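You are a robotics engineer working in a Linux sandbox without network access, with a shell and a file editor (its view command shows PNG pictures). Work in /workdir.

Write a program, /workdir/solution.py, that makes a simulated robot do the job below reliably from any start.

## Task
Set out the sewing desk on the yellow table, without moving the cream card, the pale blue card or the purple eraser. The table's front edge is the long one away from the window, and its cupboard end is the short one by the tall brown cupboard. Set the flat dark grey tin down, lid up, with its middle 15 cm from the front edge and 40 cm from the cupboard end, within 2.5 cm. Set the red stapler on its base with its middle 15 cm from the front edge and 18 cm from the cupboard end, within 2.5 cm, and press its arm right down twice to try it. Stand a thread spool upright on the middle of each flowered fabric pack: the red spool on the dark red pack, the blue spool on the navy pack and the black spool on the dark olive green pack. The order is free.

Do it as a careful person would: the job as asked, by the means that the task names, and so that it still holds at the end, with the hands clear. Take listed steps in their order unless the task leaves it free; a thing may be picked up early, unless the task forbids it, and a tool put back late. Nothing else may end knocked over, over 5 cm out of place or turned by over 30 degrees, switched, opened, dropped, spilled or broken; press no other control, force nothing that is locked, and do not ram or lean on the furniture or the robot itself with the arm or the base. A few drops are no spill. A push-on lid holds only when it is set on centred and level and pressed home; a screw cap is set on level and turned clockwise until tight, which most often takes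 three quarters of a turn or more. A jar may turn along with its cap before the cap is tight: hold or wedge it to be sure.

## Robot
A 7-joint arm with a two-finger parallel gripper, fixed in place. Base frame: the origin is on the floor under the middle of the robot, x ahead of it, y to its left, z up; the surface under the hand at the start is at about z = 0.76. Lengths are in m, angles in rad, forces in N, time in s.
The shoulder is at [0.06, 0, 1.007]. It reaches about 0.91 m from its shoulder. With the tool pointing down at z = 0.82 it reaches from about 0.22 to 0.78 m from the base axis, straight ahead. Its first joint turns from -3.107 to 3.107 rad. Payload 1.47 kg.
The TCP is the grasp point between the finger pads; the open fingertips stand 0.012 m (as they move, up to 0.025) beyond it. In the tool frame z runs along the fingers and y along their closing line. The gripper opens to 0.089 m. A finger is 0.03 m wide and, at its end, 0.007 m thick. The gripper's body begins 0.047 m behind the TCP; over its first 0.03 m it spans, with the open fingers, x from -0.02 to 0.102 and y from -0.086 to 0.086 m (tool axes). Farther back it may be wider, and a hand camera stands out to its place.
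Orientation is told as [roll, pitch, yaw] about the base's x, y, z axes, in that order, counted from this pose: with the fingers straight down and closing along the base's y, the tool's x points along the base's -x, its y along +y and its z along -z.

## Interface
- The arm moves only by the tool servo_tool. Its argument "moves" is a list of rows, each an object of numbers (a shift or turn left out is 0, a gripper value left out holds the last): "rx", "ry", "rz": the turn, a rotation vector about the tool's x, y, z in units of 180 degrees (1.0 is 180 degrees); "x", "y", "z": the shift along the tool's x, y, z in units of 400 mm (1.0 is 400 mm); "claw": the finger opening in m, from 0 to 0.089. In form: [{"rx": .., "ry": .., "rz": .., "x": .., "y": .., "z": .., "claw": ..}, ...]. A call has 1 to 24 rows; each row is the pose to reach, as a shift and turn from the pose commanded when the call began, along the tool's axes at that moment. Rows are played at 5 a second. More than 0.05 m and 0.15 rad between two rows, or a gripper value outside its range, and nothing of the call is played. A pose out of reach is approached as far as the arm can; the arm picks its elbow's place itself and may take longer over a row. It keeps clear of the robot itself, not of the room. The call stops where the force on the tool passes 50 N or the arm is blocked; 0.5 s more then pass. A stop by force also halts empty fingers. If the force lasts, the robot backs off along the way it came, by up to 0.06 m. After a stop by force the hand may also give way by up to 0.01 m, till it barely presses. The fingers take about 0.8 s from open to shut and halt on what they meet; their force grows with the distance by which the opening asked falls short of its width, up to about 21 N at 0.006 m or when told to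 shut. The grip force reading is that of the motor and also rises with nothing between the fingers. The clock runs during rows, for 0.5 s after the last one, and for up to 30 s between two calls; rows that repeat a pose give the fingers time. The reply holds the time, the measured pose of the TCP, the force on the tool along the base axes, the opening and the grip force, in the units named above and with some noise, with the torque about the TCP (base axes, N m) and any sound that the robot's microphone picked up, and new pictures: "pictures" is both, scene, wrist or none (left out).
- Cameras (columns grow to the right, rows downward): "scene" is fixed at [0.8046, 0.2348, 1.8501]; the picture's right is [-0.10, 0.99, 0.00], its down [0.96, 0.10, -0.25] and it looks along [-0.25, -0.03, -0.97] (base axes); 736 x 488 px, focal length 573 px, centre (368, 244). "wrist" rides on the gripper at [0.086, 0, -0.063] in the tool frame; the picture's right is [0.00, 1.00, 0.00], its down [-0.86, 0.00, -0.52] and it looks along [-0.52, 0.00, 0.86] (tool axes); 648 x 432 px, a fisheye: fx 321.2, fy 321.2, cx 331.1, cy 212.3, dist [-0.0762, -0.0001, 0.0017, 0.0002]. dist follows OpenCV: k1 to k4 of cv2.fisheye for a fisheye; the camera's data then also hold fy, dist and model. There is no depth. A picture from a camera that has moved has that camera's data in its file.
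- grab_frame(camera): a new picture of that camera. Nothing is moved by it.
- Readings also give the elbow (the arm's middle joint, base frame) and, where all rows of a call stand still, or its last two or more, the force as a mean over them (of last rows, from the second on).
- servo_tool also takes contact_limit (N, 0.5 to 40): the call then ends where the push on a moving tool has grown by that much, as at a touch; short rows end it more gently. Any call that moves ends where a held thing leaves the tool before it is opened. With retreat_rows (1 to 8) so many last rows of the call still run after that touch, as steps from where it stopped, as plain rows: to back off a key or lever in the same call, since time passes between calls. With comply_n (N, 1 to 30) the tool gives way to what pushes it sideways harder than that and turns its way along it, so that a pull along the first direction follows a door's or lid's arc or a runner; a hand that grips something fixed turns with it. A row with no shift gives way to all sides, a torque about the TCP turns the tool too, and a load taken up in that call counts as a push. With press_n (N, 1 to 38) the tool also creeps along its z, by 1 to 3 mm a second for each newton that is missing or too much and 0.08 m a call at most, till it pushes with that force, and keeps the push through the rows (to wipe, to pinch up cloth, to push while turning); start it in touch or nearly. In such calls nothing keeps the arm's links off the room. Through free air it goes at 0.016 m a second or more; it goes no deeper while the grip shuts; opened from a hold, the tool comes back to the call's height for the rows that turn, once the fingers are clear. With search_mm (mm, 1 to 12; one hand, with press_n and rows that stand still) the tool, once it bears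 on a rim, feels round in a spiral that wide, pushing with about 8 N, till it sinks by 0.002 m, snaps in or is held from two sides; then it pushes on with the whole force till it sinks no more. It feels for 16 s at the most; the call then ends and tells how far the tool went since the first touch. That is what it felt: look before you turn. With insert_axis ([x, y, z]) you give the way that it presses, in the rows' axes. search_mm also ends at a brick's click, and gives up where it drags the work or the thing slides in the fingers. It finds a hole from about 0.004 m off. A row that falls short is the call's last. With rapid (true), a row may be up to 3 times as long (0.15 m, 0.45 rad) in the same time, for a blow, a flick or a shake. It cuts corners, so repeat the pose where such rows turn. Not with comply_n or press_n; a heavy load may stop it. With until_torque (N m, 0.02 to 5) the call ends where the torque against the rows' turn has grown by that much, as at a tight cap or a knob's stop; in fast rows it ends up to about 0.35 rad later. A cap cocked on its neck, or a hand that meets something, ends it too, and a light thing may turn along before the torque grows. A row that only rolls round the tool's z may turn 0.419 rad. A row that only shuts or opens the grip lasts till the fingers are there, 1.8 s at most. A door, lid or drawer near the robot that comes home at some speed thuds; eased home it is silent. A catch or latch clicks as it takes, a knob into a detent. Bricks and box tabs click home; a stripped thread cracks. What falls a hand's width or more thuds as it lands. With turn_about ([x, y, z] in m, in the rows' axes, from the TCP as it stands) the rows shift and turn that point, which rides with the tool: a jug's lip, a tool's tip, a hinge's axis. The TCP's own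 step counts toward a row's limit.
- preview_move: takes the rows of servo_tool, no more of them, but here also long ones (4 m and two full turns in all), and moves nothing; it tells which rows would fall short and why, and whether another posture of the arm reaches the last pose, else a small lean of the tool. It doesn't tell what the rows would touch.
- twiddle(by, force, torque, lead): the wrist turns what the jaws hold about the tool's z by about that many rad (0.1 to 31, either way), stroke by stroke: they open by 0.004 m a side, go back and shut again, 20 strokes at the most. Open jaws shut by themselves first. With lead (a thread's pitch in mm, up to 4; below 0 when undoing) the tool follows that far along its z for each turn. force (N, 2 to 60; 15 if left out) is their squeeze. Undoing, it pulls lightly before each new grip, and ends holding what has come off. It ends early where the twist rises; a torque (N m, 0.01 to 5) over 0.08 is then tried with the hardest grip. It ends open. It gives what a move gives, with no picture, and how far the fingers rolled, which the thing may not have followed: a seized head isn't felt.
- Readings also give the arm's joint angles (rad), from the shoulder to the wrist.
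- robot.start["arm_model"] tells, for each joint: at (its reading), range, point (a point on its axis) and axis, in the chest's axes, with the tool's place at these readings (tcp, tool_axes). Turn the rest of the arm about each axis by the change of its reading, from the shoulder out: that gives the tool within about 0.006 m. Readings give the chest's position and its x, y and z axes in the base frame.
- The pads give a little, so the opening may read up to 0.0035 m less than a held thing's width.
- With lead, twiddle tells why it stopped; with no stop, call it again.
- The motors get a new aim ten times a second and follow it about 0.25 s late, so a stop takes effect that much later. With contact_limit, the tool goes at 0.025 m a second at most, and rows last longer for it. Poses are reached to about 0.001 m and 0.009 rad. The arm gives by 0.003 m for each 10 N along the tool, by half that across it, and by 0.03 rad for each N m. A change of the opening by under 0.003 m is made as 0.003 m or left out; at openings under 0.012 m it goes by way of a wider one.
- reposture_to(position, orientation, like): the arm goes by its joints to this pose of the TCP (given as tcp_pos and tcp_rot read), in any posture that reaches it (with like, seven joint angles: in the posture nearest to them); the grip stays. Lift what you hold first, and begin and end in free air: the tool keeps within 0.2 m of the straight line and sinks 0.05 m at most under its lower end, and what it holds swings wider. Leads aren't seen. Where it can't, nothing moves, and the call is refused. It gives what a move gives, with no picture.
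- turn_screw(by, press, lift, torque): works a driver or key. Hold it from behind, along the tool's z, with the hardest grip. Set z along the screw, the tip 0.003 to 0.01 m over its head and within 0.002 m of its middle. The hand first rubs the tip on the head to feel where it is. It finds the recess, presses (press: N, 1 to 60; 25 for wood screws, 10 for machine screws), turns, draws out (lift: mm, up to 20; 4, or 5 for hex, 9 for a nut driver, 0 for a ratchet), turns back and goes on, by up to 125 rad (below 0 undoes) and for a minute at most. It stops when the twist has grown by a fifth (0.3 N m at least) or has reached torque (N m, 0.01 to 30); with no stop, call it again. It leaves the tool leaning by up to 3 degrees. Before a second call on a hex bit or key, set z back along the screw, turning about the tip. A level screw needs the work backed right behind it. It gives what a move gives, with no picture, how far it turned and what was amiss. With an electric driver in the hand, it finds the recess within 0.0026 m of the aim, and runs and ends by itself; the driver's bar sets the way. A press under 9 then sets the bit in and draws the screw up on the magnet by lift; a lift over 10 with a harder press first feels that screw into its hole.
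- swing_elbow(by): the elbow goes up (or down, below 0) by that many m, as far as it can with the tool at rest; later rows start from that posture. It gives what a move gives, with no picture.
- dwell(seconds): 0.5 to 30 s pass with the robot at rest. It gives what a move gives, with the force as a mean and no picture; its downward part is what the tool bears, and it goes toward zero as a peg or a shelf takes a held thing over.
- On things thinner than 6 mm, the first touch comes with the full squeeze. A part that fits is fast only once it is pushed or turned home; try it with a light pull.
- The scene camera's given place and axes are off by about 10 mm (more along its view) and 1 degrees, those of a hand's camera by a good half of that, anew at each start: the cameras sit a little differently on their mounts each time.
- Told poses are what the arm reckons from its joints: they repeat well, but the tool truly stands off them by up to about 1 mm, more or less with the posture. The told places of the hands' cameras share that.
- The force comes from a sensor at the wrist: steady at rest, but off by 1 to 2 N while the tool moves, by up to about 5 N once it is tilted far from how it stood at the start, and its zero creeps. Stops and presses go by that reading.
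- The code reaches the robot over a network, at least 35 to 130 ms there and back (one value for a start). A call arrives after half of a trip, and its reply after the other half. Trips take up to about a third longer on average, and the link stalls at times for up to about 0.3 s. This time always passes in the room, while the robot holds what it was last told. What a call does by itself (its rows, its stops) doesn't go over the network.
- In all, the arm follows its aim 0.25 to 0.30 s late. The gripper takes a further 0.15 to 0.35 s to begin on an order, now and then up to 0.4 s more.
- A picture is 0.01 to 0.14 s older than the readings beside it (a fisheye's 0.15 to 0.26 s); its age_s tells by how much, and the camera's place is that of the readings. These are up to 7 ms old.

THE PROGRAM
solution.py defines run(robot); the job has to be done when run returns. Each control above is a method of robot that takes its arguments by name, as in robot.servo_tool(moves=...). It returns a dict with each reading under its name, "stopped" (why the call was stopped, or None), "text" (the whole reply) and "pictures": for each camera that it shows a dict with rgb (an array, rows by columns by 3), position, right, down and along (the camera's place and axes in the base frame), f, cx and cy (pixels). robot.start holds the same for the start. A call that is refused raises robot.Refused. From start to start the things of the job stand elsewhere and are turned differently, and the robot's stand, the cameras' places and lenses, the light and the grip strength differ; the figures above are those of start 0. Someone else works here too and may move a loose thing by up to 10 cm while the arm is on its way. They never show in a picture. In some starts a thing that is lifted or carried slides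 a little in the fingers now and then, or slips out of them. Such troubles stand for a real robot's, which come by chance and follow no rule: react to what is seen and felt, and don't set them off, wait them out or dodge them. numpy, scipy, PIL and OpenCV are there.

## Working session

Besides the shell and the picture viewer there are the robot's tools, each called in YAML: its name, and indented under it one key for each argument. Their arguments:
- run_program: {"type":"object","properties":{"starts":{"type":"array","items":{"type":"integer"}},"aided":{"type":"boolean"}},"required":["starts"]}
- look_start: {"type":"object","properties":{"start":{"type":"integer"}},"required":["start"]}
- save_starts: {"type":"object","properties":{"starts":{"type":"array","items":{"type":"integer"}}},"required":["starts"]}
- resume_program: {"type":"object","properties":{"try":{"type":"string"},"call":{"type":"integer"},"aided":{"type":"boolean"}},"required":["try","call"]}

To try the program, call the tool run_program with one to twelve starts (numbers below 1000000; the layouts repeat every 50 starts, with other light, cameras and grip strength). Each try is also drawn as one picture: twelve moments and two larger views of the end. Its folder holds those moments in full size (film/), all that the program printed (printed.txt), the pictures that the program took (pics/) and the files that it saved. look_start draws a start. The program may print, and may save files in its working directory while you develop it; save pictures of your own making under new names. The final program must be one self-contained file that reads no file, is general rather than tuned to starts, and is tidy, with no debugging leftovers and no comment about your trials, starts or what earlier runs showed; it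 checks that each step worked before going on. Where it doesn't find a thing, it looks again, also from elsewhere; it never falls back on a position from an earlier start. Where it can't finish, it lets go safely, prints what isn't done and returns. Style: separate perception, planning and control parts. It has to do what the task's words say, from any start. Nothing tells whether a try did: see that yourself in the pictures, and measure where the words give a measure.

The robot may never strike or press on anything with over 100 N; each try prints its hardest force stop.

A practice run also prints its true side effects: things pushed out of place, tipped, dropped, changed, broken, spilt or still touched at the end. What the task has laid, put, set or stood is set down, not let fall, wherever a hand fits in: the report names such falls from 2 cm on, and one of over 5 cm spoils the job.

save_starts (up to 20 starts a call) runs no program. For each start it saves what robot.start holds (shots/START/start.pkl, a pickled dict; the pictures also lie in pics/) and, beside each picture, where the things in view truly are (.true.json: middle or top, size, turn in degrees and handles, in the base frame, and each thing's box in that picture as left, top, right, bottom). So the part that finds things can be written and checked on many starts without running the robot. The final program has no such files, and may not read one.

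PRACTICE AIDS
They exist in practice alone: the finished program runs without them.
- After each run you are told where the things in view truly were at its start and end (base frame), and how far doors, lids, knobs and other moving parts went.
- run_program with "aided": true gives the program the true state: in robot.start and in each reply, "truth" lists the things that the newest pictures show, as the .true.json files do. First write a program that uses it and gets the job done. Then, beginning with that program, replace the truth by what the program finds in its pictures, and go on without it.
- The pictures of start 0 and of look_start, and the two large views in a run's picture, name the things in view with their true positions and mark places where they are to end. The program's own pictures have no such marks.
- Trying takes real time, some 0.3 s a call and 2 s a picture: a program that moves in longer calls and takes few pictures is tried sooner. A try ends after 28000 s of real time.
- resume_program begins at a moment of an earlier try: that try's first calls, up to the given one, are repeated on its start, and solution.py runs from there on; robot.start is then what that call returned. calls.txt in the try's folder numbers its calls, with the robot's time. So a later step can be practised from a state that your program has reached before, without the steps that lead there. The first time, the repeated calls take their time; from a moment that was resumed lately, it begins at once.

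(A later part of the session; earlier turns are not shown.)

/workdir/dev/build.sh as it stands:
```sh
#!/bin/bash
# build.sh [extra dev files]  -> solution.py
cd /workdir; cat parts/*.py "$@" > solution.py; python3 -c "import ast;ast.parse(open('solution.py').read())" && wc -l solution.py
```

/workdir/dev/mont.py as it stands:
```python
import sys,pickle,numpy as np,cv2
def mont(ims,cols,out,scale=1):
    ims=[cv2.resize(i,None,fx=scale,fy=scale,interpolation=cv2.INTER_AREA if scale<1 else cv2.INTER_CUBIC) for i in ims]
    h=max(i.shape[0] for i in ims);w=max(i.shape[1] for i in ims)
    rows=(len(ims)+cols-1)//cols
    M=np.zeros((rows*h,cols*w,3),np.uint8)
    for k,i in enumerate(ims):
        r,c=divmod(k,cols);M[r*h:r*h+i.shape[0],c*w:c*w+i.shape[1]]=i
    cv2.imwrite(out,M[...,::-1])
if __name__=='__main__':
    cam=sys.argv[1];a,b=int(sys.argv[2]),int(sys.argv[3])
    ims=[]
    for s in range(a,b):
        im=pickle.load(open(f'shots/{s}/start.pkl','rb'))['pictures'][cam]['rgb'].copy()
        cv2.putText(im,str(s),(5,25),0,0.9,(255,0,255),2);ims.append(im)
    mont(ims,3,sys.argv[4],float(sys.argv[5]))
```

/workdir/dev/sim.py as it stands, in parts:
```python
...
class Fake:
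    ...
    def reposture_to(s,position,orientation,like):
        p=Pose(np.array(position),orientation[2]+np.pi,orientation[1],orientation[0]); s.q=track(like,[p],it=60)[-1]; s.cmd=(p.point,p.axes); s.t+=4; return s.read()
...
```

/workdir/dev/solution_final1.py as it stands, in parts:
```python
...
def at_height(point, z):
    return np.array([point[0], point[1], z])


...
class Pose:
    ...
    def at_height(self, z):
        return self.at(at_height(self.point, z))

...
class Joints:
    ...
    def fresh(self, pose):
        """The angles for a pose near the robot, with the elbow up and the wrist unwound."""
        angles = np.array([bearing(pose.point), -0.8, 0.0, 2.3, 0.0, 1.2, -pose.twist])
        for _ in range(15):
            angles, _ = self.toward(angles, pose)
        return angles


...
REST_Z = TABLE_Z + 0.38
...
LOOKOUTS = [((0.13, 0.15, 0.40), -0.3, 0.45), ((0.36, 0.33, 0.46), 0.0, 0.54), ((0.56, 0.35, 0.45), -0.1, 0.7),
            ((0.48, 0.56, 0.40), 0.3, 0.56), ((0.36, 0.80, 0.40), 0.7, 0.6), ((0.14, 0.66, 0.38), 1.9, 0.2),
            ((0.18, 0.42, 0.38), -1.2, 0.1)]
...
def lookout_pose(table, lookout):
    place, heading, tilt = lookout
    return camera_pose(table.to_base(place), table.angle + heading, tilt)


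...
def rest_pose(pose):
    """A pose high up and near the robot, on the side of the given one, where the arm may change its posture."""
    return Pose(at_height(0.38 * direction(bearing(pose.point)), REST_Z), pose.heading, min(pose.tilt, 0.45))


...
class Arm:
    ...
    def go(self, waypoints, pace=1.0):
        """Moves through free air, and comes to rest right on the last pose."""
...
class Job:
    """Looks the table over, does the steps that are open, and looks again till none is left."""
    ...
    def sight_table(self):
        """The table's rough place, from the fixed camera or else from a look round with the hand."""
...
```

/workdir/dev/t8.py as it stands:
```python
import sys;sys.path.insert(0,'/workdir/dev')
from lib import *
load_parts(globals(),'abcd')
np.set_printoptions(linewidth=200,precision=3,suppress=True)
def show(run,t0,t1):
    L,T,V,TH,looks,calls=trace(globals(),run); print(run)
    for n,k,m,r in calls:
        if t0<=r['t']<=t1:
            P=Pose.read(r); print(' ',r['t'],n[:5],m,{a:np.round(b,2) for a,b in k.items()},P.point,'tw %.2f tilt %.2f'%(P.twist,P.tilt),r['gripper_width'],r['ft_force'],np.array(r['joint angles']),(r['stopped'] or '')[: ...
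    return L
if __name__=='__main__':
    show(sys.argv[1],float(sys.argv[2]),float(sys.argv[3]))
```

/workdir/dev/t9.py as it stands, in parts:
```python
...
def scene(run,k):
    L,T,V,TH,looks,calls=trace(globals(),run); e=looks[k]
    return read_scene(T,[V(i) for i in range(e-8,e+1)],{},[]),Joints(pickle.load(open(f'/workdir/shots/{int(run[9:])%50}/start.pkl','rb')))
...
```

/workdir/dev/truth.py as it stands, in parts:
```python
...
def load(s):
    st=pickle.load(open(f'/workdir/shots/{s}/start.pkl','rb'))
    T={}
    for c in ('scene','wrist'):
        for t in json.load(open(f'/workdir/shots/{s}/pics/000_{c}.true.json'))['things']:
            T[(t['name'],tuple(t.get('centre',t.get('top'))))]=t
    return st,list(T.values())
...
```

View /workdir/dev/m.png

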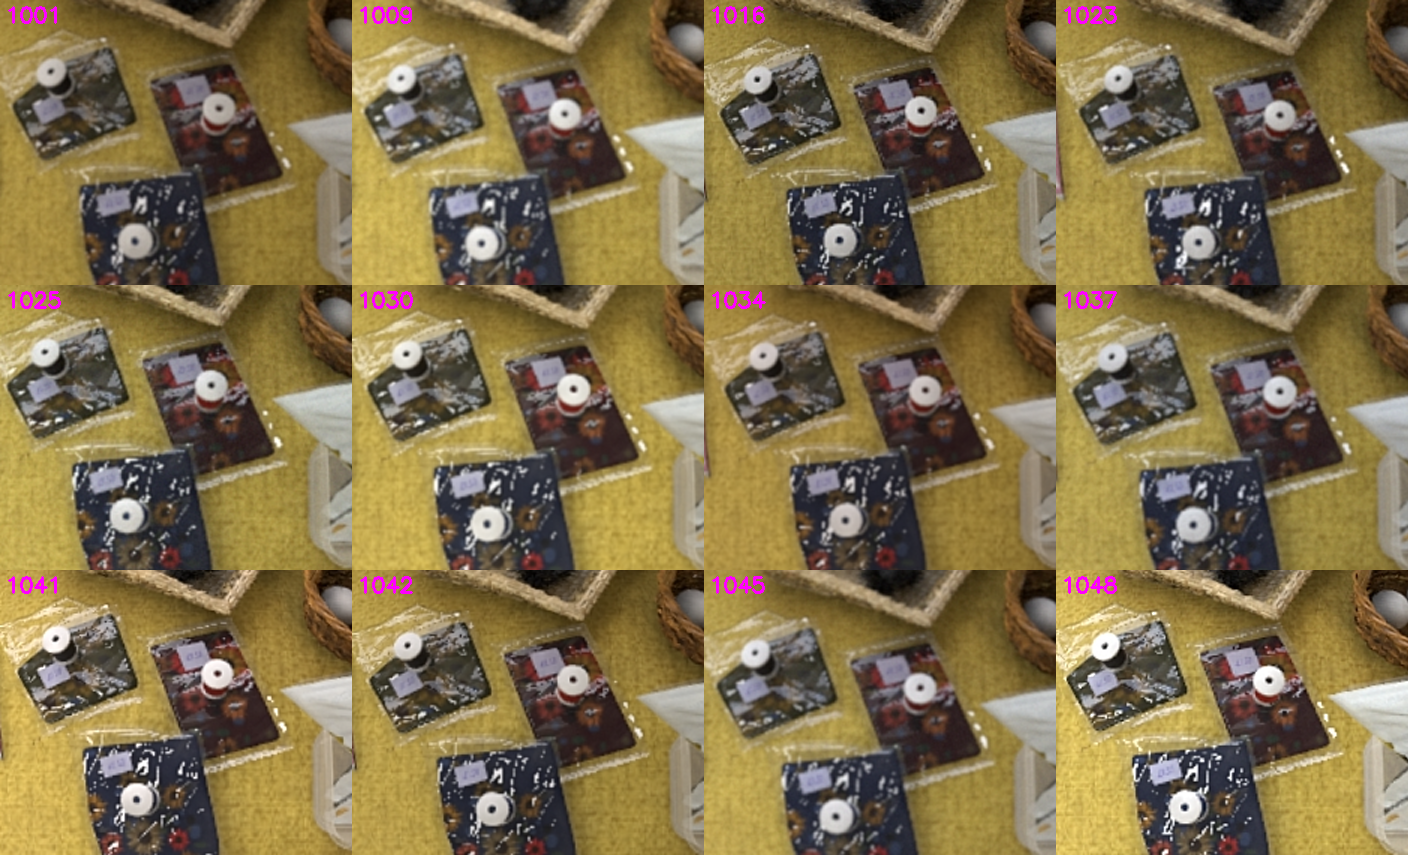

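run_program:
  starts: [2003,2005,2011,2015,2019,2026,2027,2029,2033,2038,2040,2044]

```text
start 2003: the program ran to its end; ended at 331 s after 195 calls; force stops 0; side effects: none; picture: runs/024_start2003/film.png
truly, at the start (base frame, m): button tin middle [0.506, 0.392, 0.771], turned -55.0 degrees; yellow table top [0.45, 0.52, 0.76], turned -90.0 degrees; stapler middle [0.409, 0.165, 0.776], turned -70.0 degrees; stapler arm middle [0.41, 0.164, 0.801], turned to -0.0 degrees (shut 0.0, open 9.0); thread spool middle [0.54, -0.023, 0.781], turned 82.0 degrees; red fabric pack middle [0.775, -0.035, 0.766], turned -72.0 degrees; thread spool middle [0.663, 0.265, 0.781], turned 67.0 degrees; navy fabric pack middle [0.663, 0.032, 0.773], turned -85.0 degrees; thread spool middle [0.675, 0.353, 0.781], turned 151.0 degrees; olive fabric pack middle [0.815, 0.116, 0.766], turned -68.0 degrees; cream gift card middle [0.344, 0.322, 0.76], turned 12.0 degrees; blue gift card middle [0.464, 0.531, 0.76], turned 102.0 degrees; eraser middle [0.375, -0.13, 0.766], turned -61.0 degrees; button tin lid middle [0.506, 0.392, 0.788], turned to -0.0 degrees (shut 0.0, open 110.0)
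truly, at the end (base frame, m): yellow table top [0.45, 0.52, 0.76], turned -90.0 degrees; stapler middle [0.441, -0.163, 0.776], turned -135.0 degrees; stapler arm middle [0.44, -0.164, 0.801], turned to -0.0 degrees (shut 0.0, open 9.0); thread spool middle [0.776, -0.037, 0.794], turned 22.0 degrees; red fabric pack middle [0.775, -0.035, 0.766], turned -72.0 degrees; thread spool middle [0.662, 0.035, 0.801], turned 51.0 degrees; navy fabric pack middle [0.663, 0.032, 0.773], turned -85.0 degrees; thread spool middle [0.814, 0.118, 0.794], turned 136.0 degrees; olive fabric pack middle [0.815, 0.116, 0.766], turned -68.0 degrees; cream gift card middle [0.344, 0.322, 0.76], turned 12.0 degrees; blue gift card middle [0.464, 0.531, 0.76], turned 102.0 degrees; eraser middle [0.375, -0.13, 0.766], turned -61.0 degrees; button tin lid middle [0.437, 0.058, 0.789], turned to 0.0 degrees (shut 0.0, open 110.0)
truly, parts that move: stapler arm turns from 0 (shut) to 9 (open) degrees: -0 at the start, -0 to 9 on the way, -0 at the end; button tin lid turns from 0 (shut) to 110 (open) degrees: -0 at the start, -0 to 1.1 on the way, 0 at the end; kitchen scale tare button slides from 0 (shut) to 2 (open) mm: -0 at the start, -0 to -0 on the way, -0 at the end
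The sewing desk is set out.

start 2005: the program ran to its end; ended at 384 s after 224 calls; force stops 0; side effects: none; picture: runs/024_start2005/film.png
truly, at the start (base frame, m): button tin middle [0.543, 0.534, 0.771], turned -55.0 degrees; yellow table top [0.4, 0.57, 0.76], turned -90.0 degrees; stapler middle [0.39, 0.144, 0.776], turned -70.0 degrees; stapler arm middle [0.391, 0.143, 0.801], turned to -0.0 degrees (shut 0.0, open 9.0); thread spool middle [0.506, -0.064, 0.781], turned -26.0 degrees; red fabric pack middle [0.725, 0.015, 0.766], turned -72.0 degrees; thread spool middle [0.575, 0.3, 0.781], turned 10.0 degrees; navy fabric pack middle [0.613, 0.082, 0.773], turned -85.0 degrees; thread spool middle [0.755, 0.435, 0.781], turned 158.0 degrees; olive fabric pack middle [0.765, 0.166, 0.766], turned -68.0 degrees; cream gift card middle [0.279, 0.367, 0.76], turned -177.0 degrees; blue gift card middle [0.285, 0.489, 0.76], turned 94.0 degrees; eraser middle [0.432, -0.122, 0.766], turned -7.0 degrees; button tin lid middle [0.543, 0.534, 0.788], turned to -0.0 degrees (shut 0.0, open 110.0)
truly, at the end (base frame, m): button tin middle [0.393, 0.11, 0.771], turned -90.0 degrees; yellow table top [0.4, 0.57, 0.76], turned -90.0 degrees; stapler middle [0.372, -0.103, 0.776], turned -120.0 degrees; stapler arm middle [0.372, -0.104, 0.801], turned to -0.0 degrees (shut 0.0, open 9.0); thread spool middle [0.726, 0.014, 0.794], turned -26.0 degrees; red fabric pack middle [0.725, 0.015, 0.766], turned -72.0 degrees; thread spool middle [0.612, 0.082, 0.801], turned -22.0 degrees; navy fabric pack middle [0.613, 0.082, 0.773], turned -85.0 degrees; thread spool middle [0.768, 0.165, 0.794], turned 128.0 degrees; olive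 fabric pack middle [0.765, 0.166, 0.766], turned -68.0 degrees; cream gift card middle [0.279, 0.367, 0.76], turned -177.0 degrees; blue gift card middle [0.285, 0.489, 0.76], turned 94.0 degrees; eraser middle [0.432, -0.122, 0.766], turned -7.0 degrees; button tin lid middle [0.393, 0.11, 0.788], turned to -0.0 degrees (shut 0.0, open 110.0)
truly, parts that move: stapler arm turns from 0 (shut) to 9 (open) degrees: -0 at the start, -0 to 9 on the way, -0 at the end; button tin lid turns from 0 (shut) to 110 (open) degrees: -0 at the start, -0 to 0.6 on the way, -0 at the end; kitchen scale tare button slides from 0 (shut) to 2 (open) mm: -0 at the start, -0 to -0 on the way, -0 at the end
Looking again: the fingers met something beside the stapler
The sewing desk is set out.

start 2011: the program ran to its end; ended at 325 s after 198 calls; force stops 0; side effects: none; picture: runs/024_start2011/film.png
truly, at the start (base frame, m): button tin middle [0.375, 0.499, 0.771], turned -55.0 degrees; yellow table top [0.4, 0.52, 0.76], turned -90.0 degrees; stapler middle [0.335, 0.063, 0.776], turned -70.0 degrees; stapler arm middle [0.335, 0.062, 0.801], turned to -0.0 degrees (shut 0.0, open 9.0); thread spool middle [0.5, -0.06, 0.781], turned -90.0 degrees; red fabric pack middle [0.725, -0.035, 0.766], turned -72.0 degrees; thread spool middle [0.621, 0.274, 0.781], turned 93.0 degrees; navy fabric pack middle [0.613, 0.032, 0.773], turned -85.0 degrees; thread spool middle [0.779, 0.377, 0.781], turned 58.0 degrees; olive fabric pack middle [0.765, 0.116, 0.766], turned -68.0 degrees; cream gift card middle [0.528, 0.313, 0.76], turned -52.0 degrees; blue gift card middle [0.315, 0.665, 0.76], turned 166.0 degrees; eraser middle [0.281, -0.247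, 0.766], turned -90.0 degrees; dream catcher kit middle [0.609, -0.214, 0.86], turned -90.0 degrees; colouring kit middle [0.663, -0.184, 0.891], turned -91.0 degrees; scratch art kit middle [0.634, -0.218, 0.867], turned -91.0 degrees
truly, at the end (base frame, m): button tin middle [0.395, 0.058, 0.771], turned -150.0 degrees; yellow table top [0.4, 0.52, 0.76], turned -90.0 degrees; stapler middle [0.39, -0.16, 0.776], turned -31.0 degrees; stapler arm middle [0.391, -0.161, 0.801], turned to -0.0 degrees (shut 0.0, open 9.0); thread spool middle [0.727, -0.039, 0.794], turned 0.0 degrees; red fabric pack middle [0.725, -0.035, 0.766], turned -72.0 degrees; thread spool middle [0.613, 0.032, 0.801], turned 59.0 degrees; navy fabric pack middle [0.613, 0.032, 0.773], turned -85.0 degrees; thread spool middle [0.769, 0.113, 0.794], turned 44.0 degrees; olive fabric pack middle [0.765, 0.116, 0.766], turned -68.0 degrees; cream gift card middle [0.528, 0.313, 0.76], turned -52.0 degrees; blue gift card middle [0.315, 0.665, 0.76], turned 166.0 degrees; eraser middle [0.281, -0.247, 0.766], turned -90.0 degrees; button tin lid middle [0.395, 0.058, 0.789], turned to 0.1 degrees (shut 0.0, open 110.0)
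truly, parts that move: stapler arm turns from 0 (shut) to 9 (open) degrees: -0 at the start, -0 to 9 on the way, -0 at the end; button tin lid turns from 0 (shut) to 110 (open) degrees: -0 at the start, -0 to 1.6 on the way, 0.1 at the end; kitchen scale tare button slides from 0 (shut) to 2 (open) mm: -0 at the start, -0 to -0 on the way, -0 at the end
The sewing desk is set out.

start 2015: the program ran to its end; ended at 323 s after 195 calls; force stops 0; side effects: none; picture: runs/024_start2015/film.png
truly, at the start (base frame, m): button tin middle [0.506, 0.336, 0.771], turned -55.0 degrees; yellow table top [0.4, 0.57, 0.76], turned -90.0 degrees; stapler middle [0.309, 0.142, 0.776], turned -70.0 degrees; stapler arm middle [0.309, 0.141, 0.801], turned to -0.0 degrees (shut 0.0, open 9.0); thread spool middle [0.523, -0.036, 0.781], turned 98.0 degrees; red fabric pack middle [0.725, 0.015, 0.766], turned -72.0 degrees; thread spool middle [0.609, 0.264, 0.781], turned -83.0 degrees; navy fabric pack middle [0.613, 0.082, 0.773], turned -85.0 degrees; thread spool middle [0.671, 0.41, 0.781], turned 77.0 degrees; olive fabric pack middle [0.765, 0.167, 0.766], turned -68.0 degrees; cream gift card middle [0.314, 0.331, 0.76], turned 26.0 degrees; blue gift card middle [0.495, 0.487, 0.76], turned 166.0 degrees; eraser middle [0.348, -0.044, 0.766], turned -49.0 degrees; dream catcher kit middle [0.609, -0.164, 0.86], turned -90.0 degrees; scratch art kit middle [0.634, -0.168, 0.867], turned -91.0 degrees; colouring kit middle [0.663, -0.134, 0.891], turned -91.0 degrees
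truly, at the end (base frame, m): button tin middle [0.389, 0.112, 0.771], turned 0.0 degrees; yellow table top [0.4, 0.57, 0.76], turned -90.0 degrees; stapler middle [0.39, -0.111, 0.776], turned -150.0 degrees; stapler arm middle [0.389, -0.112, 0.801], turned to -0.0 degrees (shut 0.0, open 9.0); thread spool middle [0.726, 0.015, 0.794], turned 129.0 degrees; red fabric pack middle [0.725, 0.015, 0.766], turned -72.0 degrees; thread spool middle [0.614, 0.084, 0.801], turned -117.0 degrees; navy fabric pack middle [0.613, 0.082, 0.773], turned -85.0 degrees; thread spool middle [0.767, 0.165, 0.794], turned 62.0 degrees; olive fabric pack middle [0.765, 0.167, 0.766], turned -68.0 degrees; cream gift card middle [0.314, 0.331, 0.76], turned 26.0 degrees; blue gift card middle [0.495, 0.487, 0.76], turned 166.0 degrees; eraser middle [0.348, -0.044, 0.766], turned -49.0 degrees; button tin lid middle [0.389, 0.112, 0.788], turned to -0.0 degrees (shut 0.0, open 110.0)
truly, parts that move: stapler arm turns from 0 (shut) to 9 (open) degrees: -0 at the start, -0 to 9 on the way, -0 at the end; button tin lid turns from 0 (shut) to 110 (open) degrees: -0 at the start, -0 to 1.3 on the way, -0 at the end; kitchen scale tare button slides from 0 (shut) to 2 (open) mm: -0 at the start, -0 to -0 on the way, -0 at the end
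The sewing desk is set out.

start 2019: the program ran to its end; ended at 390 s after 222 calls; force stops 0; side effects: none; picture: runs/024_start2019/film.png
truly, at the start (base frame, m): button tin middle [0.491, 0.548, 0.771], turned -55.0 degrees; yellow table top [0.45, 0.52, 0.76], turned -90.0 degrees; stapler middle [0.49, 0.07, 0.776], turned -70.0 degrees; stapler arm middle [0.49, 0.069, 0.801], turned to -0.0 degrees (shut 0.0, open 9.0); thread spool middle [0.574, -0.109, 0.781], turned 172.0 degrees; red fabric pack middle [0.775, -0.035, 0.766], turned -72.0 degrees; thread spool middle [0.652, 0.244, 0.781], turned -71.0 degrees; navy fabric pack middle [0.663, 0.032, 0.773], turned -85.0 degrees; thread spool middle [0.68, 0.385, 0.781], turned -56.0 degrees; olive fabric pack middle [0.815, 0.116, 0.766], turned -68.0 degrees; cream gift card middle [0.396, 0.309, 0.76], turned 60.0 degrees; blue gift card middle [0.335, 0.488, 0.76], turned -120.0 degrees; eraser middle [0.346, -0.213, 0.766], turned 114.0 degrees; dream catcher kit middle [0.659, -0.214, 0.86], turned -90.0 degrees; scratch art kit middle [0.684, -0.218, 0.867], turned -91.0 degrees; colouring kit middle [0.713, -0.184, 0.891], turned -91.0 degrees
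truly, at the end (base frame, m): yellow table top [0.45, 0.52, 0.76], turned -90.0 degrees; stapler middle [0.438, -0.16, 0.776], turned -30.0 degrees; stapler arm middle [0.44, -0.161, 0.801], turned to -0.0 degrees (shut 0.0, open 9.0); thread spool middle [0.775, -0.036, 0.794], turned 177.0 degrees; red fabric pack middle [0.775, -0.035, 0.766], turned -72.0 degrees; thread spool middle [0.662, 0.033, 0.801], turned -88.0 degrees; navy fabric pack middle [0.663, 0.032, 0.773], turned -85.0 degrees; thread spool middle [0.817, 0.116, 0.794], turned -82.0 degrees; olive fabric pack middle [0.815, 0.116, 0.766], turned -68.0 degrees; cream gift card middle [0.396, 0.309, 0.76], turned 60.0 degrees; blue gift card middle [0.335, 0.488, 0.76], turned -120.0 degrees; eraser middle [0.346, -0.213, 0.766], turned 114.0 degrees; button tin lid middle [0.441, 0.058, 0.788], turned to -0.0 degrees (shut 0.0, open 110.0)
truly, parts that move: stapler arm turns from 0 (shut) to 9 (open) degrees: -0 at the start, -0 to 9 on the way, -0 at the end; button tin lid turns from 0 (shut) to 110 (open) degrees: -0 at the start, -0 to 1.4 on the way, -0 at the end
Looking again: the red spool is not where it should be
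The sewing desk is set out.

start 2026: the program ran to its end; ended at 376 s after 215 calls; force stops 0; side effects: none; picture: runs/024_start2026/film.png
truly, at the start (base frame, m): button tin middle [0.512, 0.255, 0.771], turned -55.0 degrees; yellow table top [0.4, 0.57, 0.76], turned -90.0 degrees; stapler middle [0.377, 0.23, 0.776], turned -70.0 degrees; stapler arm middle [0.378, 0.229, 0.801], turned to -0.0 degrees (shut 0.0, open 9.0); thread spool middle [0.487, 0.03, 0.781], turned 98.0 degrees; red fabric pack middle [0.725, 0.015, 0.766], turned -72.0 degrees; thread spool middle [0.604, 0.32, 0.781], turned 99.0 degrees; navy fabric pack middle [0.613, 0.082, 0.773], turned -85.0 degrees; thread spool middle [0.611, 0.417, 0.781], turned 13.0 degrees; olive fabric pack middle [0.765, 0.166, 0.766], turned -68.0 degrees; cream gift card middle [0.303, 0.369, 0.76], turned -12.0 degrees; blue gift card middle [0.418, 0.616, 0.76], turned -141.0 degrees; eraser middle [0.38, -0.104, 0.766], turned -107.0 degrees; button tin lid middle [0.512, 0.255, 0.788], turned to -0.0 degrees (shut 0.0, open 110.0)
truly, at the end (base frame, m): button tin middle [0.39, 0.111, 0.771], turned 0.0 degrees; yellow table top [0.4, 0.57, 0.76], turned -90.0 degrees; stapler middle [0.41, -0.118, 0.776], turned -106.0 degrees; stapler arm middle [0.41, -0.12, 0.801], turned to -0.0 degrees (shut 0.0, open 9.0); thread spool middle [0.725, 0.014, 0.794], turned 83.0 degrees; red fabric pack middle [0.725, 0.015, 0.766], turned -72.0 degrees; thread spool middle [0.613, 0.082, 0.801], turned 65.0 degrees; navy fabric pack middle [0.613, 0.082, 0.773], turned -85.0 degrees; thread spool middle [0.766, 0.166, 0.794], turned -3.0 degrees; olive fabric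 pack middle [0.765, 0.166, 0.766], turned -68.0 degrees; cream gift card middle [0.303, 0.369, 0.76], turned -12.0 degrees; blue gift card middle [0.418, 0.616, 0.76], turned -141.0 degrees; eraser middle [0.38, -0.104, 0.766], turned -107.0 degrees; button tin lid middle [0.39, 0.111, 0.788], turned to -0.0 degrees (shut 0.0, open 110.0)
truly, parts that move: stapler arm turns from 0 (shut) to 9 (open) degrees: -0 at the start, -0 to 9 on the way, -0 at the end; button tin lid turns from 0 (shut) to 110 (open) degrees: -0 at the start, -0 to 0.7 on the way, -0 at the end
Looking again: the stapler is not where it should be
The sewing desk is set out.

start 2027: the program ran to its end; ended at 349 s after 194 calls; force stops 0; side effects: none; picture: runs/024_start2027/film.png
truly, at the start (base frame, m): button tin middle [0.547, 0.431, 0.771], turned -55.0 degrees; yellow table top [0.45, 0.57, 0.76], turned -90.0 degrees; stapler middle [0.384, 0.144, 0.776], turned -70.0 degrees; stapler arm middle [0.385, 0.143, 0.801], turned to -0.0 degrees (shut 0.0, open 9.0); thread spool middle [0.55, -0.01, 0.781], turned -90.0 degrees; red fabric pack middle [0.775, 0.015, 0.766], turned -72.0 degrees; thread spool middle [0.666, 0.312, 0.781], turned -1.0 degrees; navy fabric pack middle [0.663, 0.082, 0.773], turned -85.0 degrees; thread spool middle [0.659, 0.407, 0.781], turned -54.0 degrees; olive fabric pack middle [0.815, 0.166, 0.766], turned -68.0 degrees; cream gift card middle [0.362, 0.376, 0.76], turned -143.0 degrees; blue gift card middle [0.483, 0.681, 0.76], turned 75.0 degrees; eraser middle [0.483, -0.072, 0.766], turned -163.0 degrees; dream catcher kit middle [0.659, -0.164, 0.86], turned -90.0 degrees; scratch art kit middle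 [0.684, -0.168, 0.867], turned -91.0 degrees; colouring kit middle [0.713, -0.134, 0.891], turned -91.0 degrees
truly, at the end (base frame, m): yellow table top [0.45, 0.57, 0.76], turned -90.0 degrees; stapler middle [0.438, -0.122, 0.776], turned 165.0 degrees; stapler arm middle [0.436, -0.122, 0.801], turned to -0.0 degrees (shut 0.0, open 9.0); thread spool middle [0.775, 0.014, 0.794], turned -31.0 degrees; red fabric pack middle [0.775, 0.015, 0.766], turned -72.0 degrees; thread spool middle [0.663, 0.082, 0.801], turned -36.0 degrees; navy fabric pack middle [0.663, 0.082, 0.773], turned -85.0 degrees; thread spool middle [0.816, 0.166, 0.794], turned -68.0 degrees; olive fabric pack middle [0.815, 0.166, 0.766], turned -68.0 degrees; cream gift card middle [0.362, 0.376, 0.76], turned -143.0 degrees; blue gift card middle [0.483, 0.681, 0.76], turned 75.0 degrees; eraser middle [0.483, -0.072, 0.766], turned -163.0 degrees; button tin lid middle [0.441, 0.107, 0.788], turned to -0.0 degrees (shut 0.0, open 110.0)
truly, parts that move: stapler arm turns from 0 (shut) to 9 (open) degrees: -0 at the start, -0 to 9 on the way, -0 at the end; button tin lid turns from 0 (shut) to 110 (open) degrees: -0 at the start, -0 to 1 on the way, -0 at the end; kitchen scale tare button slides from 0 (shut) to 2 (open) mm: -0 at the start, -0 to -0 on the way, -0 at the end
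The sewing desk is set out.

start 2029: the program ran to its end; ended at 336 s after 199 calls; force stops 0; side effects: none; picture: runs/024_start2029/film.png
truly, at the start (base frame, m): button tin middle [0.386, 0.36, 0.771], turned -55.0 degrees; yellow table top [0.4, 0.47, 0.76], turned -90.0 degrees; stapler middle [0.323, 0.103, 0.776], turned -70.0 degrees; stapler arm middle [0.324, 0.102, 0.801], turned to -0.0 degrees (shut 0.0, open 9.0); thread spool middle [0.536, -0.138, 0.781], turned 14.0 degrees; red fabric pack middle [0.725, -0.085, 0.766], turned -72.0 degrees; thread spool middle [0.557, 0.136, 0.781], turned 171.0 degrees; navy fabric pack middle [0.613, -0.018, 0.773], turned -85.0 degrees; thread spool middle [0.683, 0.338, 0.781], turned -117.0 degrees; olive fabric pack middle [0.765, 0.066, 0.766], turned -68.0 degrees; cream gift card middle [0.274, 0.256, 0.76], turned -87.0 degrees; blue gift card middle [0.413, 0.573, 0.76], turned -77.0 degrees; eraser middle [0.287, -0.274, 0.766], turned 174.0 degrees; button tin lid middle [0.386, 0.36, 0.788], turned to -0.0 degrees (shut 0.0, open 110.0)
truly, at the end (base frame, m): button tin middle [0.389, 0.005, 0.771], turned -165.0 degrees; yellow table top [0.4, 0.47, 0.76], turned -90.0 degrees; stapler middle [0.389, -0.212, 0.776], turned 180.0 degrees; stapler arm middle [0.388, -0.212, 0.801], turned to -0.0 degrees (shut 0.0, open 9.0); thread spool middle [0.726, -0.085, 0.794], turned 29.0 degrees; red fabric pack middle [0.725, -0.085, 0.766], turned -72.0 degrees; thread spool middle [0.613, -0.017, 0.801], turned 154.0 degrees; navy fabric pack middle [0.613, -0.018, 0.773], turned -85.0 degrees; thread spool middle [0.767, 0.065, 0.794], turned -132.0 degrees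; olive fabric pack middle [0.765, 0.066, 0.766], turned -68.0 degrees; cream gift card middle [0.274, 0.256, 0.76], turned -87.0 degrees; blue gift card middle [0.413, 0.573, 0.76], turned -77.0 degrees; eraser middle [0.287, -0.274, 0.766], turned 174.0 degrees; button tin lid middle [0.389, 0.006, 0.788], turned to -0.0 degrees (shut 0.0, open 110.0)
truly, parts that move: stapler arm turns from 0 (shut) to 9 (open) degrees: -0 at the start, -0 to 9 on the way, -0 at the end; button tin lid turns from 0 (shut) to 110 (open) degrees: -0 at the start, -0 to 1.1 on the way, -0 at the end; kitchen scale tare button slides from 0 (shut) to 2 (open) mm: -0 at the start, -0 to -0 on the way, -0 at the end
The sewing desk is set out.

start 2033: the program ran to its end; ended at 323 s after 200 calls; force stops 0; side effects: none; picture: runs/024_start2033/film.png
truly, at the start (base frame, m): button tin middle [0.393, 0.38, 0.771], turned -55.0 degrees; yellow table top [0.4, 0.52, 0.76], turned -90.0 degrees; stapler middle [0.441, 0.125, 0.776], turned -70.0 degrees; stapler arm middle [0.442, 0.124, 0.801], turned to -0.0 degrees (shut 0.0, open 9.0); thread spool middle [0.5, -0.06, 0.781], turned -90.0 degrees; red fabric pack middle [0.725, -0.035, 0.766], turned -72.0 degrees; thread spool middle [0.554, 0.233, 0.781], turned -29.0 degrees; navy fabric pack middle [0.613, 0.032, 0.773], turned -85.0 degrees; thread spool middle [0.627, 0.356, 0.781], turned -171.0 degrees; olive fabric pack middle [0.765, 0.116, 0.766], turned -68.0 degrees; cream gift card middle [0.268, 0.359, 0.76], turned -95.0 degrees; blue gift card middle [0.32, 0.737, 0.76], turned -180.0 degrees; eraser middle [0.35, -0.229, 0.766], turned -159.0 degrees; dream catcher kit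 middle [0.609, -0.214, 0.86], turned -90.0 degrees; colouring kit middle [0.663, -0.184, 0.891], turned -91.0 degrees; scratch art kit middle [0.634, -0.218, 0.867], turned -91.0 degrees
truly, at the end (base frame, m): button tin middle [0.39, 0.058, 0.771], turned -150.0 degrees; yellow table top [0.4, 0.52, 0.76], turned -90.0 degrees; stapler middle [0.39, -0.159, 0.776], turned -31.0 degrees; stapler arm middle [0.392, -0.159, 0.801], turned to -0.0 degrees (shut 0.0, open 9.0); thread spool middle [0.726, -0.035, 0.794], turned -15.0 degrees; red fabric pack middle [0.725, -0.035, 0.766], turned -72.0 degrees; thread spool middle [0.613, 0.037, 0.801], turned -64.0 degrees; navy fabric pack middle [0.613, 0.032, 0.773], turned -85.0 degrees; thread spool middle [0.766, 0.117, 0.794], turned 174.0 degrees; olive fabric pack middle [0.765, 0.116, 0.766], turned -68.0 degrees; cream gift card middle [0.268, 0.359, 0.76], turned -95.0 degrees; blue gift card middle [0.32, 0.737, 0.76], turned -180.0 degrees; eraser middle [0.35, -0.229, 0.766], turned -159.0 degrees; button tin lid middle [0.39, 0.058, 0.788], turned to -0.0 degrees (shut 0.0, open 110.0)
truly, parts that move: stapler arm turns from 0 (shut) to 9 (open) degrees: -0 at the start, -0 to 9 on the way, -0 at the end; button tin lid turns from 0 (shut) to 110 (open) degrees: -0 at the start, -0 to 1.1 on the way, -0 at the end; kitchen scale tare button slides from 0 (shut) to 2 (open) mm: -0 at the start, -0 to -0 on the way, -0 at the end
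The sewing desk is set out.

start 2038: the program ran to its end; ended at 225 s after 288 calls; force stops 0; side effects: none; picture: runs/024_start2038/film.png
truly, at the start (base frame, m): button tin middle [0.689, -0.061, 0.771], turned -100.0 degrees; yellow table top [0.686, 0.12, 0.76], turned -135.0 degrees; stapler middle [0.436, -0.134, 0.776], turned -115.0 degrees; stapler arm middle [0.436, -0.135, 0.801], turned to -0.0 degrees (shut 0.0, open 9.0); thread spool middle [0.349, -0.346, 0.781], turned -5.0 degrees; red fabric pack middle [0.523, -0.502, 0.766], turned -117.0 degrees; thread spool middle [0.615, -0.223, 0.781], turned 1.0 degrees; navy fabric pack middle [0.491, -0.375, 0.773], turned -130.0 degrees; thread spool middle [0.846, -0.241, 0.781], turned 62.0 degrees; olive fabric pack middle [0.659, -0.423, 0.766], turned -113.0 degrees; cream gift card middle [0.509, 0.031, 0.76], turned 18.0 degrees; blue gift card middle [0.729, 0.193, 0.76], turned 33.0 degrees; eraser middle [0.201, -0.287, 0.766], turned -152.0 degrees; button tin lid middle [0.689, -0.061, 0.788], turned to -0.0 degrees (shut 0.0, open 110.0)
truly, at the end (base frame, m): button tin middle [0.689, -0.061, 0.771], turned -100.0 degrees; yellow table top [0.686, 0.12, 0.76], turned -135.0 degrees; stapler middle [0.436, -0.134, 0.776], turned -115.0 degrees; stapler arm middle [0.436, -0.135, 0.801], turned to -0.0 degrees (shut 0.0, open 9.0); thread spool middle [0.349, -0.346, 0.781], turned -5.0 degrees; red fabric pack middle [0.523, -0.502, 0.766], turned -117.0 degrees; thread spool middle [0.615, -0.223, 0.781], turned 1.0 degrees; navy fabric pack middle [0.491, -0.375, 0.773], turned -130.0 degrees; thread spool middle [0.846, -0.241, 0.781],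 turned 62.0 degrees; olive fabric pack middle [0.659, -0.423, 0.766], turned -113.0 degrees; cream gift card middle [0.509, 0.031, 0.76], turned 18.0 degrees; blue gift card middle [0.729, 0.193, 0.76], turned 33.0 degrees; eraser middle [0.201, -0.287, 0.766], turned -152.0 degrees
truly, parts that move: stapler arm turns from 0 (shut) to 9 (open) degrees: -0 at the start, -0 to -0 on the way, -0 at the end; button tin lid turns from 0 (shut) to 110 (open) degrees: -0 at the start, -0 to -0 on the way, -0 at the end
Looking again: the table's edges do not show clearly
Looking again: the table's edges do not show clearly
Looking again: the table's edges do not show clearly
Looking again: the table's edges do not show clearly
Looking again: the table's edges do not show clearly
Looking again: the table's edges do not show clearly
Looking again: the table's edges do not show clearly
Looking again: the table's edges do not show clearly
Looking again: the table's edges do not show clearly
Looking again: the table's edges do not show clearly
Looking again: the table's edges do not show clearly
Looking again: the table's edges do not show clearly
Not done: placing the red spool, placing the stapler, placing the tin, placing the black spool, placing the blue spool, trying the stapler

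start 2040: the program ran to its end; ended at 342 s after 193 calls; force stops 0; side effects: none; picture: runs/024_start2040/film.png
truly, at the start (base frame, m): button tin middle [0.548, 0.461, 0.771], turned -55.0 degrees; yellow table top [0.45, 0.57, 0.76], turned -90.0 degrees; stapler middle [0.349, 0.154, 0.776], turned -70.0 degrees; stapler arm middle [0.35, 0.153, 0.801], turned to -0.0 degrees (shut 0.0, open 9.0); thread spool middle [0.543, 0.058, 0.781], turned -18.0 degrees; red fabric pack middle [0.775, 0.015, 0.766], turned -72.0 degrees; thread spool middle [0.616, 0.269, 0.781], turned 57.0 degrees; navy fabric pack middle [0.663, 0.082, 0.773], turned -85.0 degrees; thread spool middle [0.605, 0.332, 0.781], turned 100.0 degrees; olive fabric pack middle [0.815, 0.166, 0.766], turned -68.0 degrees; cream gift card middle [0.335, 0.456, 0.76], turned 128.0 degrees; blue gift card middle [0.46, 0.761, 0.76], turned 174.0 degrees; eraser middle [0.563, -0.153, 0.766], turned 136.0 degrees
truly, at the end (base frame, m): yellow table top [0.45, 0.57, 0.76], turned -90.0 degrees; stapler middle [0.44, -0.109, 0.776], turned 180.0 degrees; stapler arm middle [0.438, -0.109, 0.801], turned to -0.0 degrees (shut 0.0, open 9.0); thread spool middle [0.777, 0.015, 0.794], turned -63.0 degrees; red fabric pack middle [0.775, 0.015, 0.766], turned -72.0 degrees; thread spool middle [0.662, 0.083, 0.801], turned 25.0 degrees; navy fabric pack middle [0.663, 0.082, 0.773], turned -85.0 degrees; thread spool middle [0.816, 0.166, 0.794], turned 56.0 degrees; olive fabric pack middle [0.815, 0.166, 0.766], turned -68.0 degrees; cream gift card middle [0.335, 0.456, 0.76], turned 128.0 degrees; blue gift card middle [0.46, 0.761, 0.76], turned 174.0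 degrees; eraser middle [0.563, -0.153, 0.766], turned 136.0 degrees; button tin lid middle [0.443, 0.109, 0.788], turned to 0.0 degrees (shut 0.0, open 110.0)
truly, parts that move: stapler arm turns from 0 (shut) to 9 (open) degrees: -0 at the start, -0 to 9 on the way, -0 at the end; button tin lid turns from 0 (shut) to 110 (open) degrees: -0 at the start, -0 to 0.9 on the way, 0 at the end; kitchen scale tare button slides from 0 (shut) to 2 (open) mm: -0 at the start, -0 to -0 on the way, -0 at the end
The sewing desk is set out.

start 2044: the program ran to its end; ended at 328 s after 197 calls; force stops 0; side effects: none; picture: runs/024_start2044/film.png
truly, at the start (base frame, m): button tin middle [0.398, 0.105, 0.771], turned -55.0 degrees; yellow table top [0.35, 0.27, 0.76], turned -90.0 degrees; stapler middle [0.378, -0.218, 0.776], turned -70.0 degrees; stapler arm middle [0.378, -0.219, 0.801], turned to -0.0 degrees (shut 0.0, open 9.0); thread spool middle [0.469, -0.331, 0.781], turned -119.0 degrees; red fabric pack middle [0.675, -0.285, 0.766], turned -72.0 degrees; thread spool middle [0.562, -0.029, 0.781], turned 102.0 degrees; navy fabric pack middle [0.563, -0.218, 0.773], turned -85.0 degrees; thread spool middle [0.765, 0.149, 0.781], turned -22.0 degrees; olive fabric pack middle [0.715, -0.134, 0.766], turned -68.0 degrees; cream gift card middle [0.246, 0.219, 0.76], turned 67.0 degrees; blue gift card middle [0.34, 0.358, 0.76], turned -54.0 degrees; eraser middle [0.258, -0.358, 0.766], turned -25.0 degrees; button tin lid middle [0.398, 0.105, 0.788], turned to -0.0 degrees (shut 0.0, open 110.0); pink sewing kit middle [0.677, 0.004, 0.764], turned -90.0 degrees; bead mug middle [0.67, 0.31, 0.807], turned -90.0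 degrees
truly, at the end (base frame, m): yellow table top [0.35, 0.27, 0.76], turned -90.0 degrees; stapler middle [0.34, -0.411, 0.776], turned 15.0 degrees; stapler arm middle [0.342, -0.411, 0.801], turned to -0.0 degrees (shut 0.0, open 9.0); thread spool middle [0.676, -0.285, 0.794], turned -59.0 degrees; red fabric pack middle [0.675, -0.285, 0.766], turned -72.0 degrees; thread spool middle [0.563, -0.218, 0.801], turned 83.0 degrees; navy fabric pack middle [0.563, -0.218, 0.773], turned -85.0 degrees; thread spool middle [0.715, -0.134, 0.794], turned -22.0 degrees; olive fabric pack middle [0.715, -0.134, 0.766], turned -68.0 degrees; cream gift card middle [0.246, 0.219, 0.76], turned 67.0 degrees; blue gift card middle [0.34, 0.358, 0.76], turned -54.0 degrees; eraser middle [0.258, -0.358, 0.766], turned -25.0 degrees; button tin lid middle [0.34, -0.188, 0.788], turned to -0.0 degrees (shut 0.0, open 110.0)
truly, parts that move: stapler arm turns from 0 (shut) to 9 (open) degrees: -0 at the start, -0 to 9 on the way, -0 at the end; button tin lid turns from 0 (shut) to 110 (open) degrees: -0 at the start, -0 to 1.3 on the way, -0 at the end; kitchen scale tare button slides from 0 (shut) to 2 (open) mm: -0 at the start, -0 to -0 on the way, -0 at the end
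The sewing desk is set out.
```

```bash
cd /workdir; ls runs/024_start2038/pics | grep png | head -14 | tr '\n' ' '; python3 - <<'E'
import sys,glob,cv2,json
sys.path.insert(0,'dev')
from mont import mont
fs=sorted(glob.glob('runs/024_start2038/pics/*.png'))[:11]
fs=[fs[0]]+[f for f in fs[2:] if 'wrist' in f]
ims=[]
for f in fs:
    im=cv2.resize(cv2.imread(f)[...,::-1],(648,432)).copy(); cv2.putText(im,f[-13:],(5,22),0,.7,(255,0,255),2); ims.append(im)
mont(ims,3,'dev/m.png',0.7)
import collections
Y=collections.defaultdict(list)
for f in glob.glob('shots/*/pics/*scene.true.json')+glob.glob('shots/*/*scene.true.json'):
    d=json.load(open(f)); d=d if isinstance(d,list) else d.get('things',d)
    for t in d:
        if 'table' in t['name']: Y[t['yaw']].append(int(f.split('/')[1])%50)
print({k:sorted(set(v)) for k,v in Y.items()})
print('layouts run', sorted({int(d.split('start')[-1])%50 for d in glob.glob('runs/*') if d>'runs/016'}))
E
```

```text
000_scene.png 000_wrist.png 008_wrist.png 009_scene.png 011_wrist.png 013_wrist.png 015_wrist.png 017_wrist.png 018_scene.png 020_wrist.png 022_wrist.png 034_wrist.png 035_scene.png 037_wrist.png {-90.0: [0, 1, 2, 3, 4, 5, 7, 9, 10, 11, 12, 13, 14, 15, 16, 17, 18, 19, 20, 21, 22, 23, 24, 25, 26, 27, 28, 29, 30, 31, 32, 33, 34, 35, 36, 37, 39, 40, 41, 42, 43, 44, 45, 46, 47, 48, 49], -45.0: [6, 8], -135.0: [38]}
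layouts run [0, 1, 2, 3, 4, 5, 7, 9, 11, 12, 15, 16, 17, 18, 19, 20, 21, 22, 23, 24, 25, 26, 27, 28, 29, 30, 31, 32, 33, 34, 35, 36, 37, 38, 39, 40, 41, 42, 43, 44, 45, 46, 47, 48, 49]
```

View /workdir/dev/m.png

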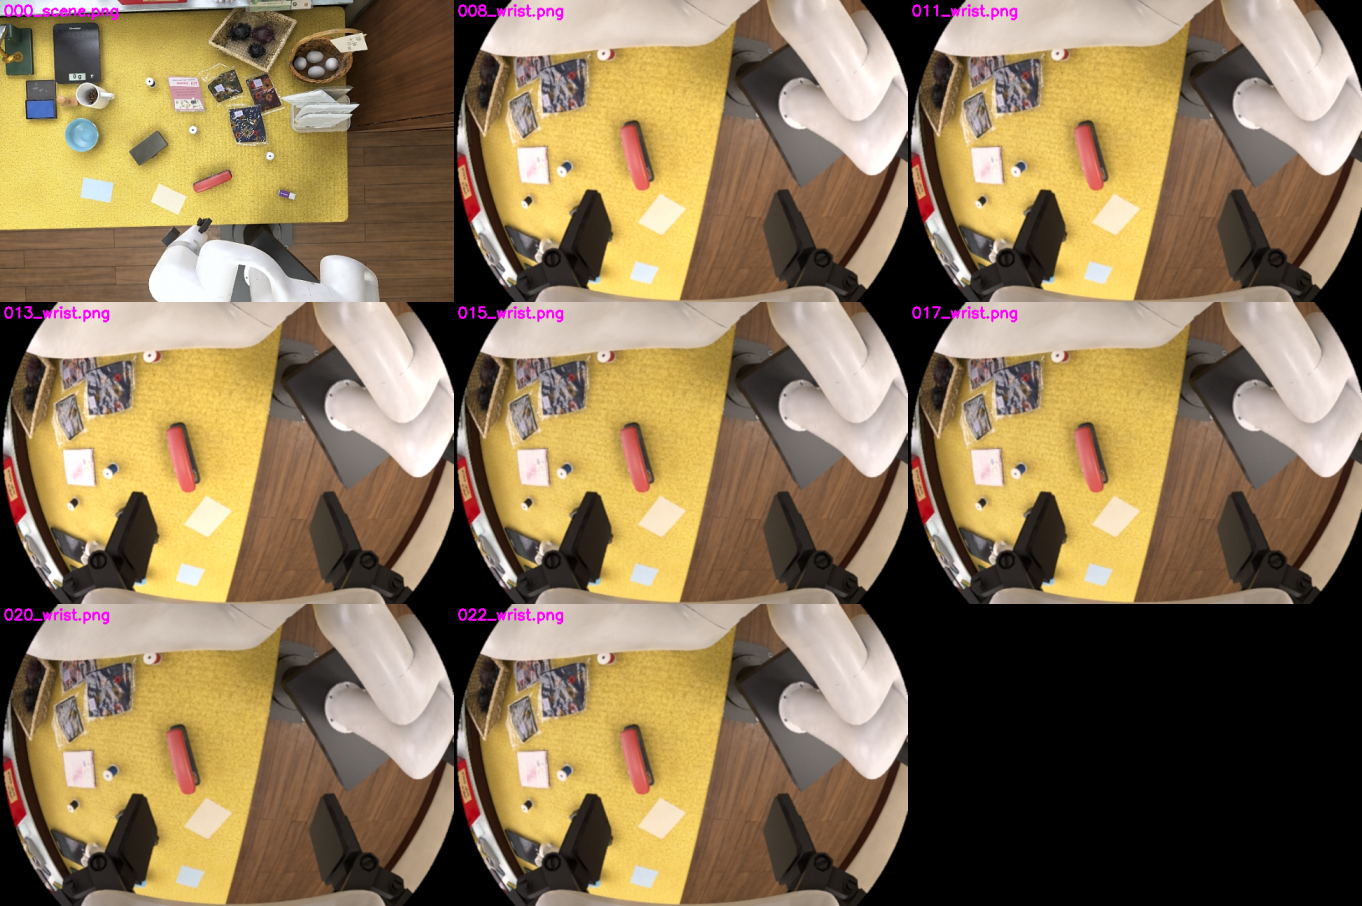

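```bash
cd /workdir; head -26 runs/024_start2038/calls.txt | tr '\n' ';'; echo; python3 dev/t8.py 020_start538 0 22 | cut -c1-330; python3 - <<'E'
import json,glob
for f in sorted(glob.glob('runs/024_start2038/pics/*wrist.json'))[:3]:
    d=json.load(open(f)); print(f[-14:],{k:d[k] for k in ('position','along')})
E
```

```text
1 1.8 s servo_tool;2 4.5 s servo_tool;3 5.3 s servo_tool;4 6.2 s servo_tool;5 6.2 s grab_frame;6 6.4 s grab_frame;7 7.3 s servo_tool;8 7.5 s grab_frame;9 8.3 s servo_tool;10 8.4 s grab_frame;11 9.4 s servo_tool;12 9.4 s grab_frame;13 10.3 s servo_tool;14 10.4 s grab_frame;15 10.6 s grab_frame;16 11.5 s servo_tool;17 11.6 s grab_frame;18 12.5 s servo_tool;19 12.6 s grab_frame;20 17.9 s servo_tool;21 19.3 s servo_tool;22 20.6 s servo_tool;23 22.2 s servo_tool;24 23.1 s servo_tool;25 24.1 s servo_tool;26 24.9 s servo_tool;
020_start538
  1.8 servo 6 {} [0.414 0.077 1.14 ] tw 2.96 tilt 0.00 0.0888 [0.2, 0.5, -0.2] [ 1.496 -0.675 -0.817  1.871 -0.48   1.749 -2.431] 
  7.5 servo 24 {} [ 0.195 -0.188  1.14 ] tw 0.80 tilt 0.33 0.0888 [-0.3, -0.5, -0.1] [-0.021 -1.229 -0.473  2.295 -0.349  1.684 -0.398] 
  10.1 servo 10 {} [ 0.115 -0.285  1.139] tw 0.09 tilt 0.45 0.0888 [-0.2, 0.0, -0.3] [-0.511 -1.18  -0.431  2.396 -0.539  1.431  0.272] 
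  11.4 servo 3 {} [ 0.115 -0.285  1.14 ] tw 0.09 tilt 0.45 0.0888 [-0.2, 0.2, -0.3] [-0.511 -1.18  -0.431  2.396 -0.539  1.431  0.272] 
  13.4 servo 7 {} [ 0.116 -0.285  1.065] tw 0.09 tilt 0.45 0.0888 [-0.1, 0.0, 0.1] [-0.559 -1.292 -0.518  2.63  -0.634  1.306  0.291] 
  16.8 servo 12 {} [ 0.399 -0.338  1.121] tw -0.09 tilt 0.54 0.0888 [-0.5, -0.2, -0.1] [-0.037 -0.499 -0.604  2.183 -0.459  0.869  0.347] 
  19.9 servo 11 {} [ 0.567 -0.476  1.106] tw -0.19 tilt 0.70 0.0888 [-0.5, 0.2, -0.1] [-0.093  0.36  -0.759  1.588  0.251  0.6    0.005] 
000_wrist.json {'position': [0.3042, -0.0275, 1.1412], 'along': [0.5174, 0.0, -0.8558]}
008_wrist.json {'position': [0.2461, -0.2116, 1.2191], 'along': [0.2007, 0.2751, -0.9403]}
011_wrist.json {'position': [0.2461, -0.2116, 1.2191], 'along': [0.2008, 0.2751, -0.9403]}
```

```bash
cd /workdir; cat > dev/hook_probe.py <<'E'


def _dev(robot):
    job = Job(robot); arm = job.arm
    np.set_printoptions(precision=2, suppress=True)
    def say(t): print(t, arm.pose.point, 'tw %.2f' % arm.pose.twist, np.array(arm.reading['joint angles']))
    say('start')
    arm.go([arm.aim.at_height(REST_Z)])
    table = job.sight_table()
    look = lookout_pose(table, LOOKOUTS[0]).at_height(REST_Z)
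    for title, pose in (('look', look), ('rest', rest_pose(look)), ('look', look), ('rest', rest_pose(look))):
        try:
            arm.reading = robot.reposture_to(position=pose.point.tolist(), orientation=pose.angles, like=arm.joints.fresh(pose).tolist())
            arm.aim = pose
            say(title + ' ok')
        except robot.Refused as e:
            print(title, pose.point, arm.joints.fresh(pose), 'refused', str(e)[:300])
E
dev/build.sh dev/trace.py dev/hook_probe.py
```

```text
1794 solution.py
```

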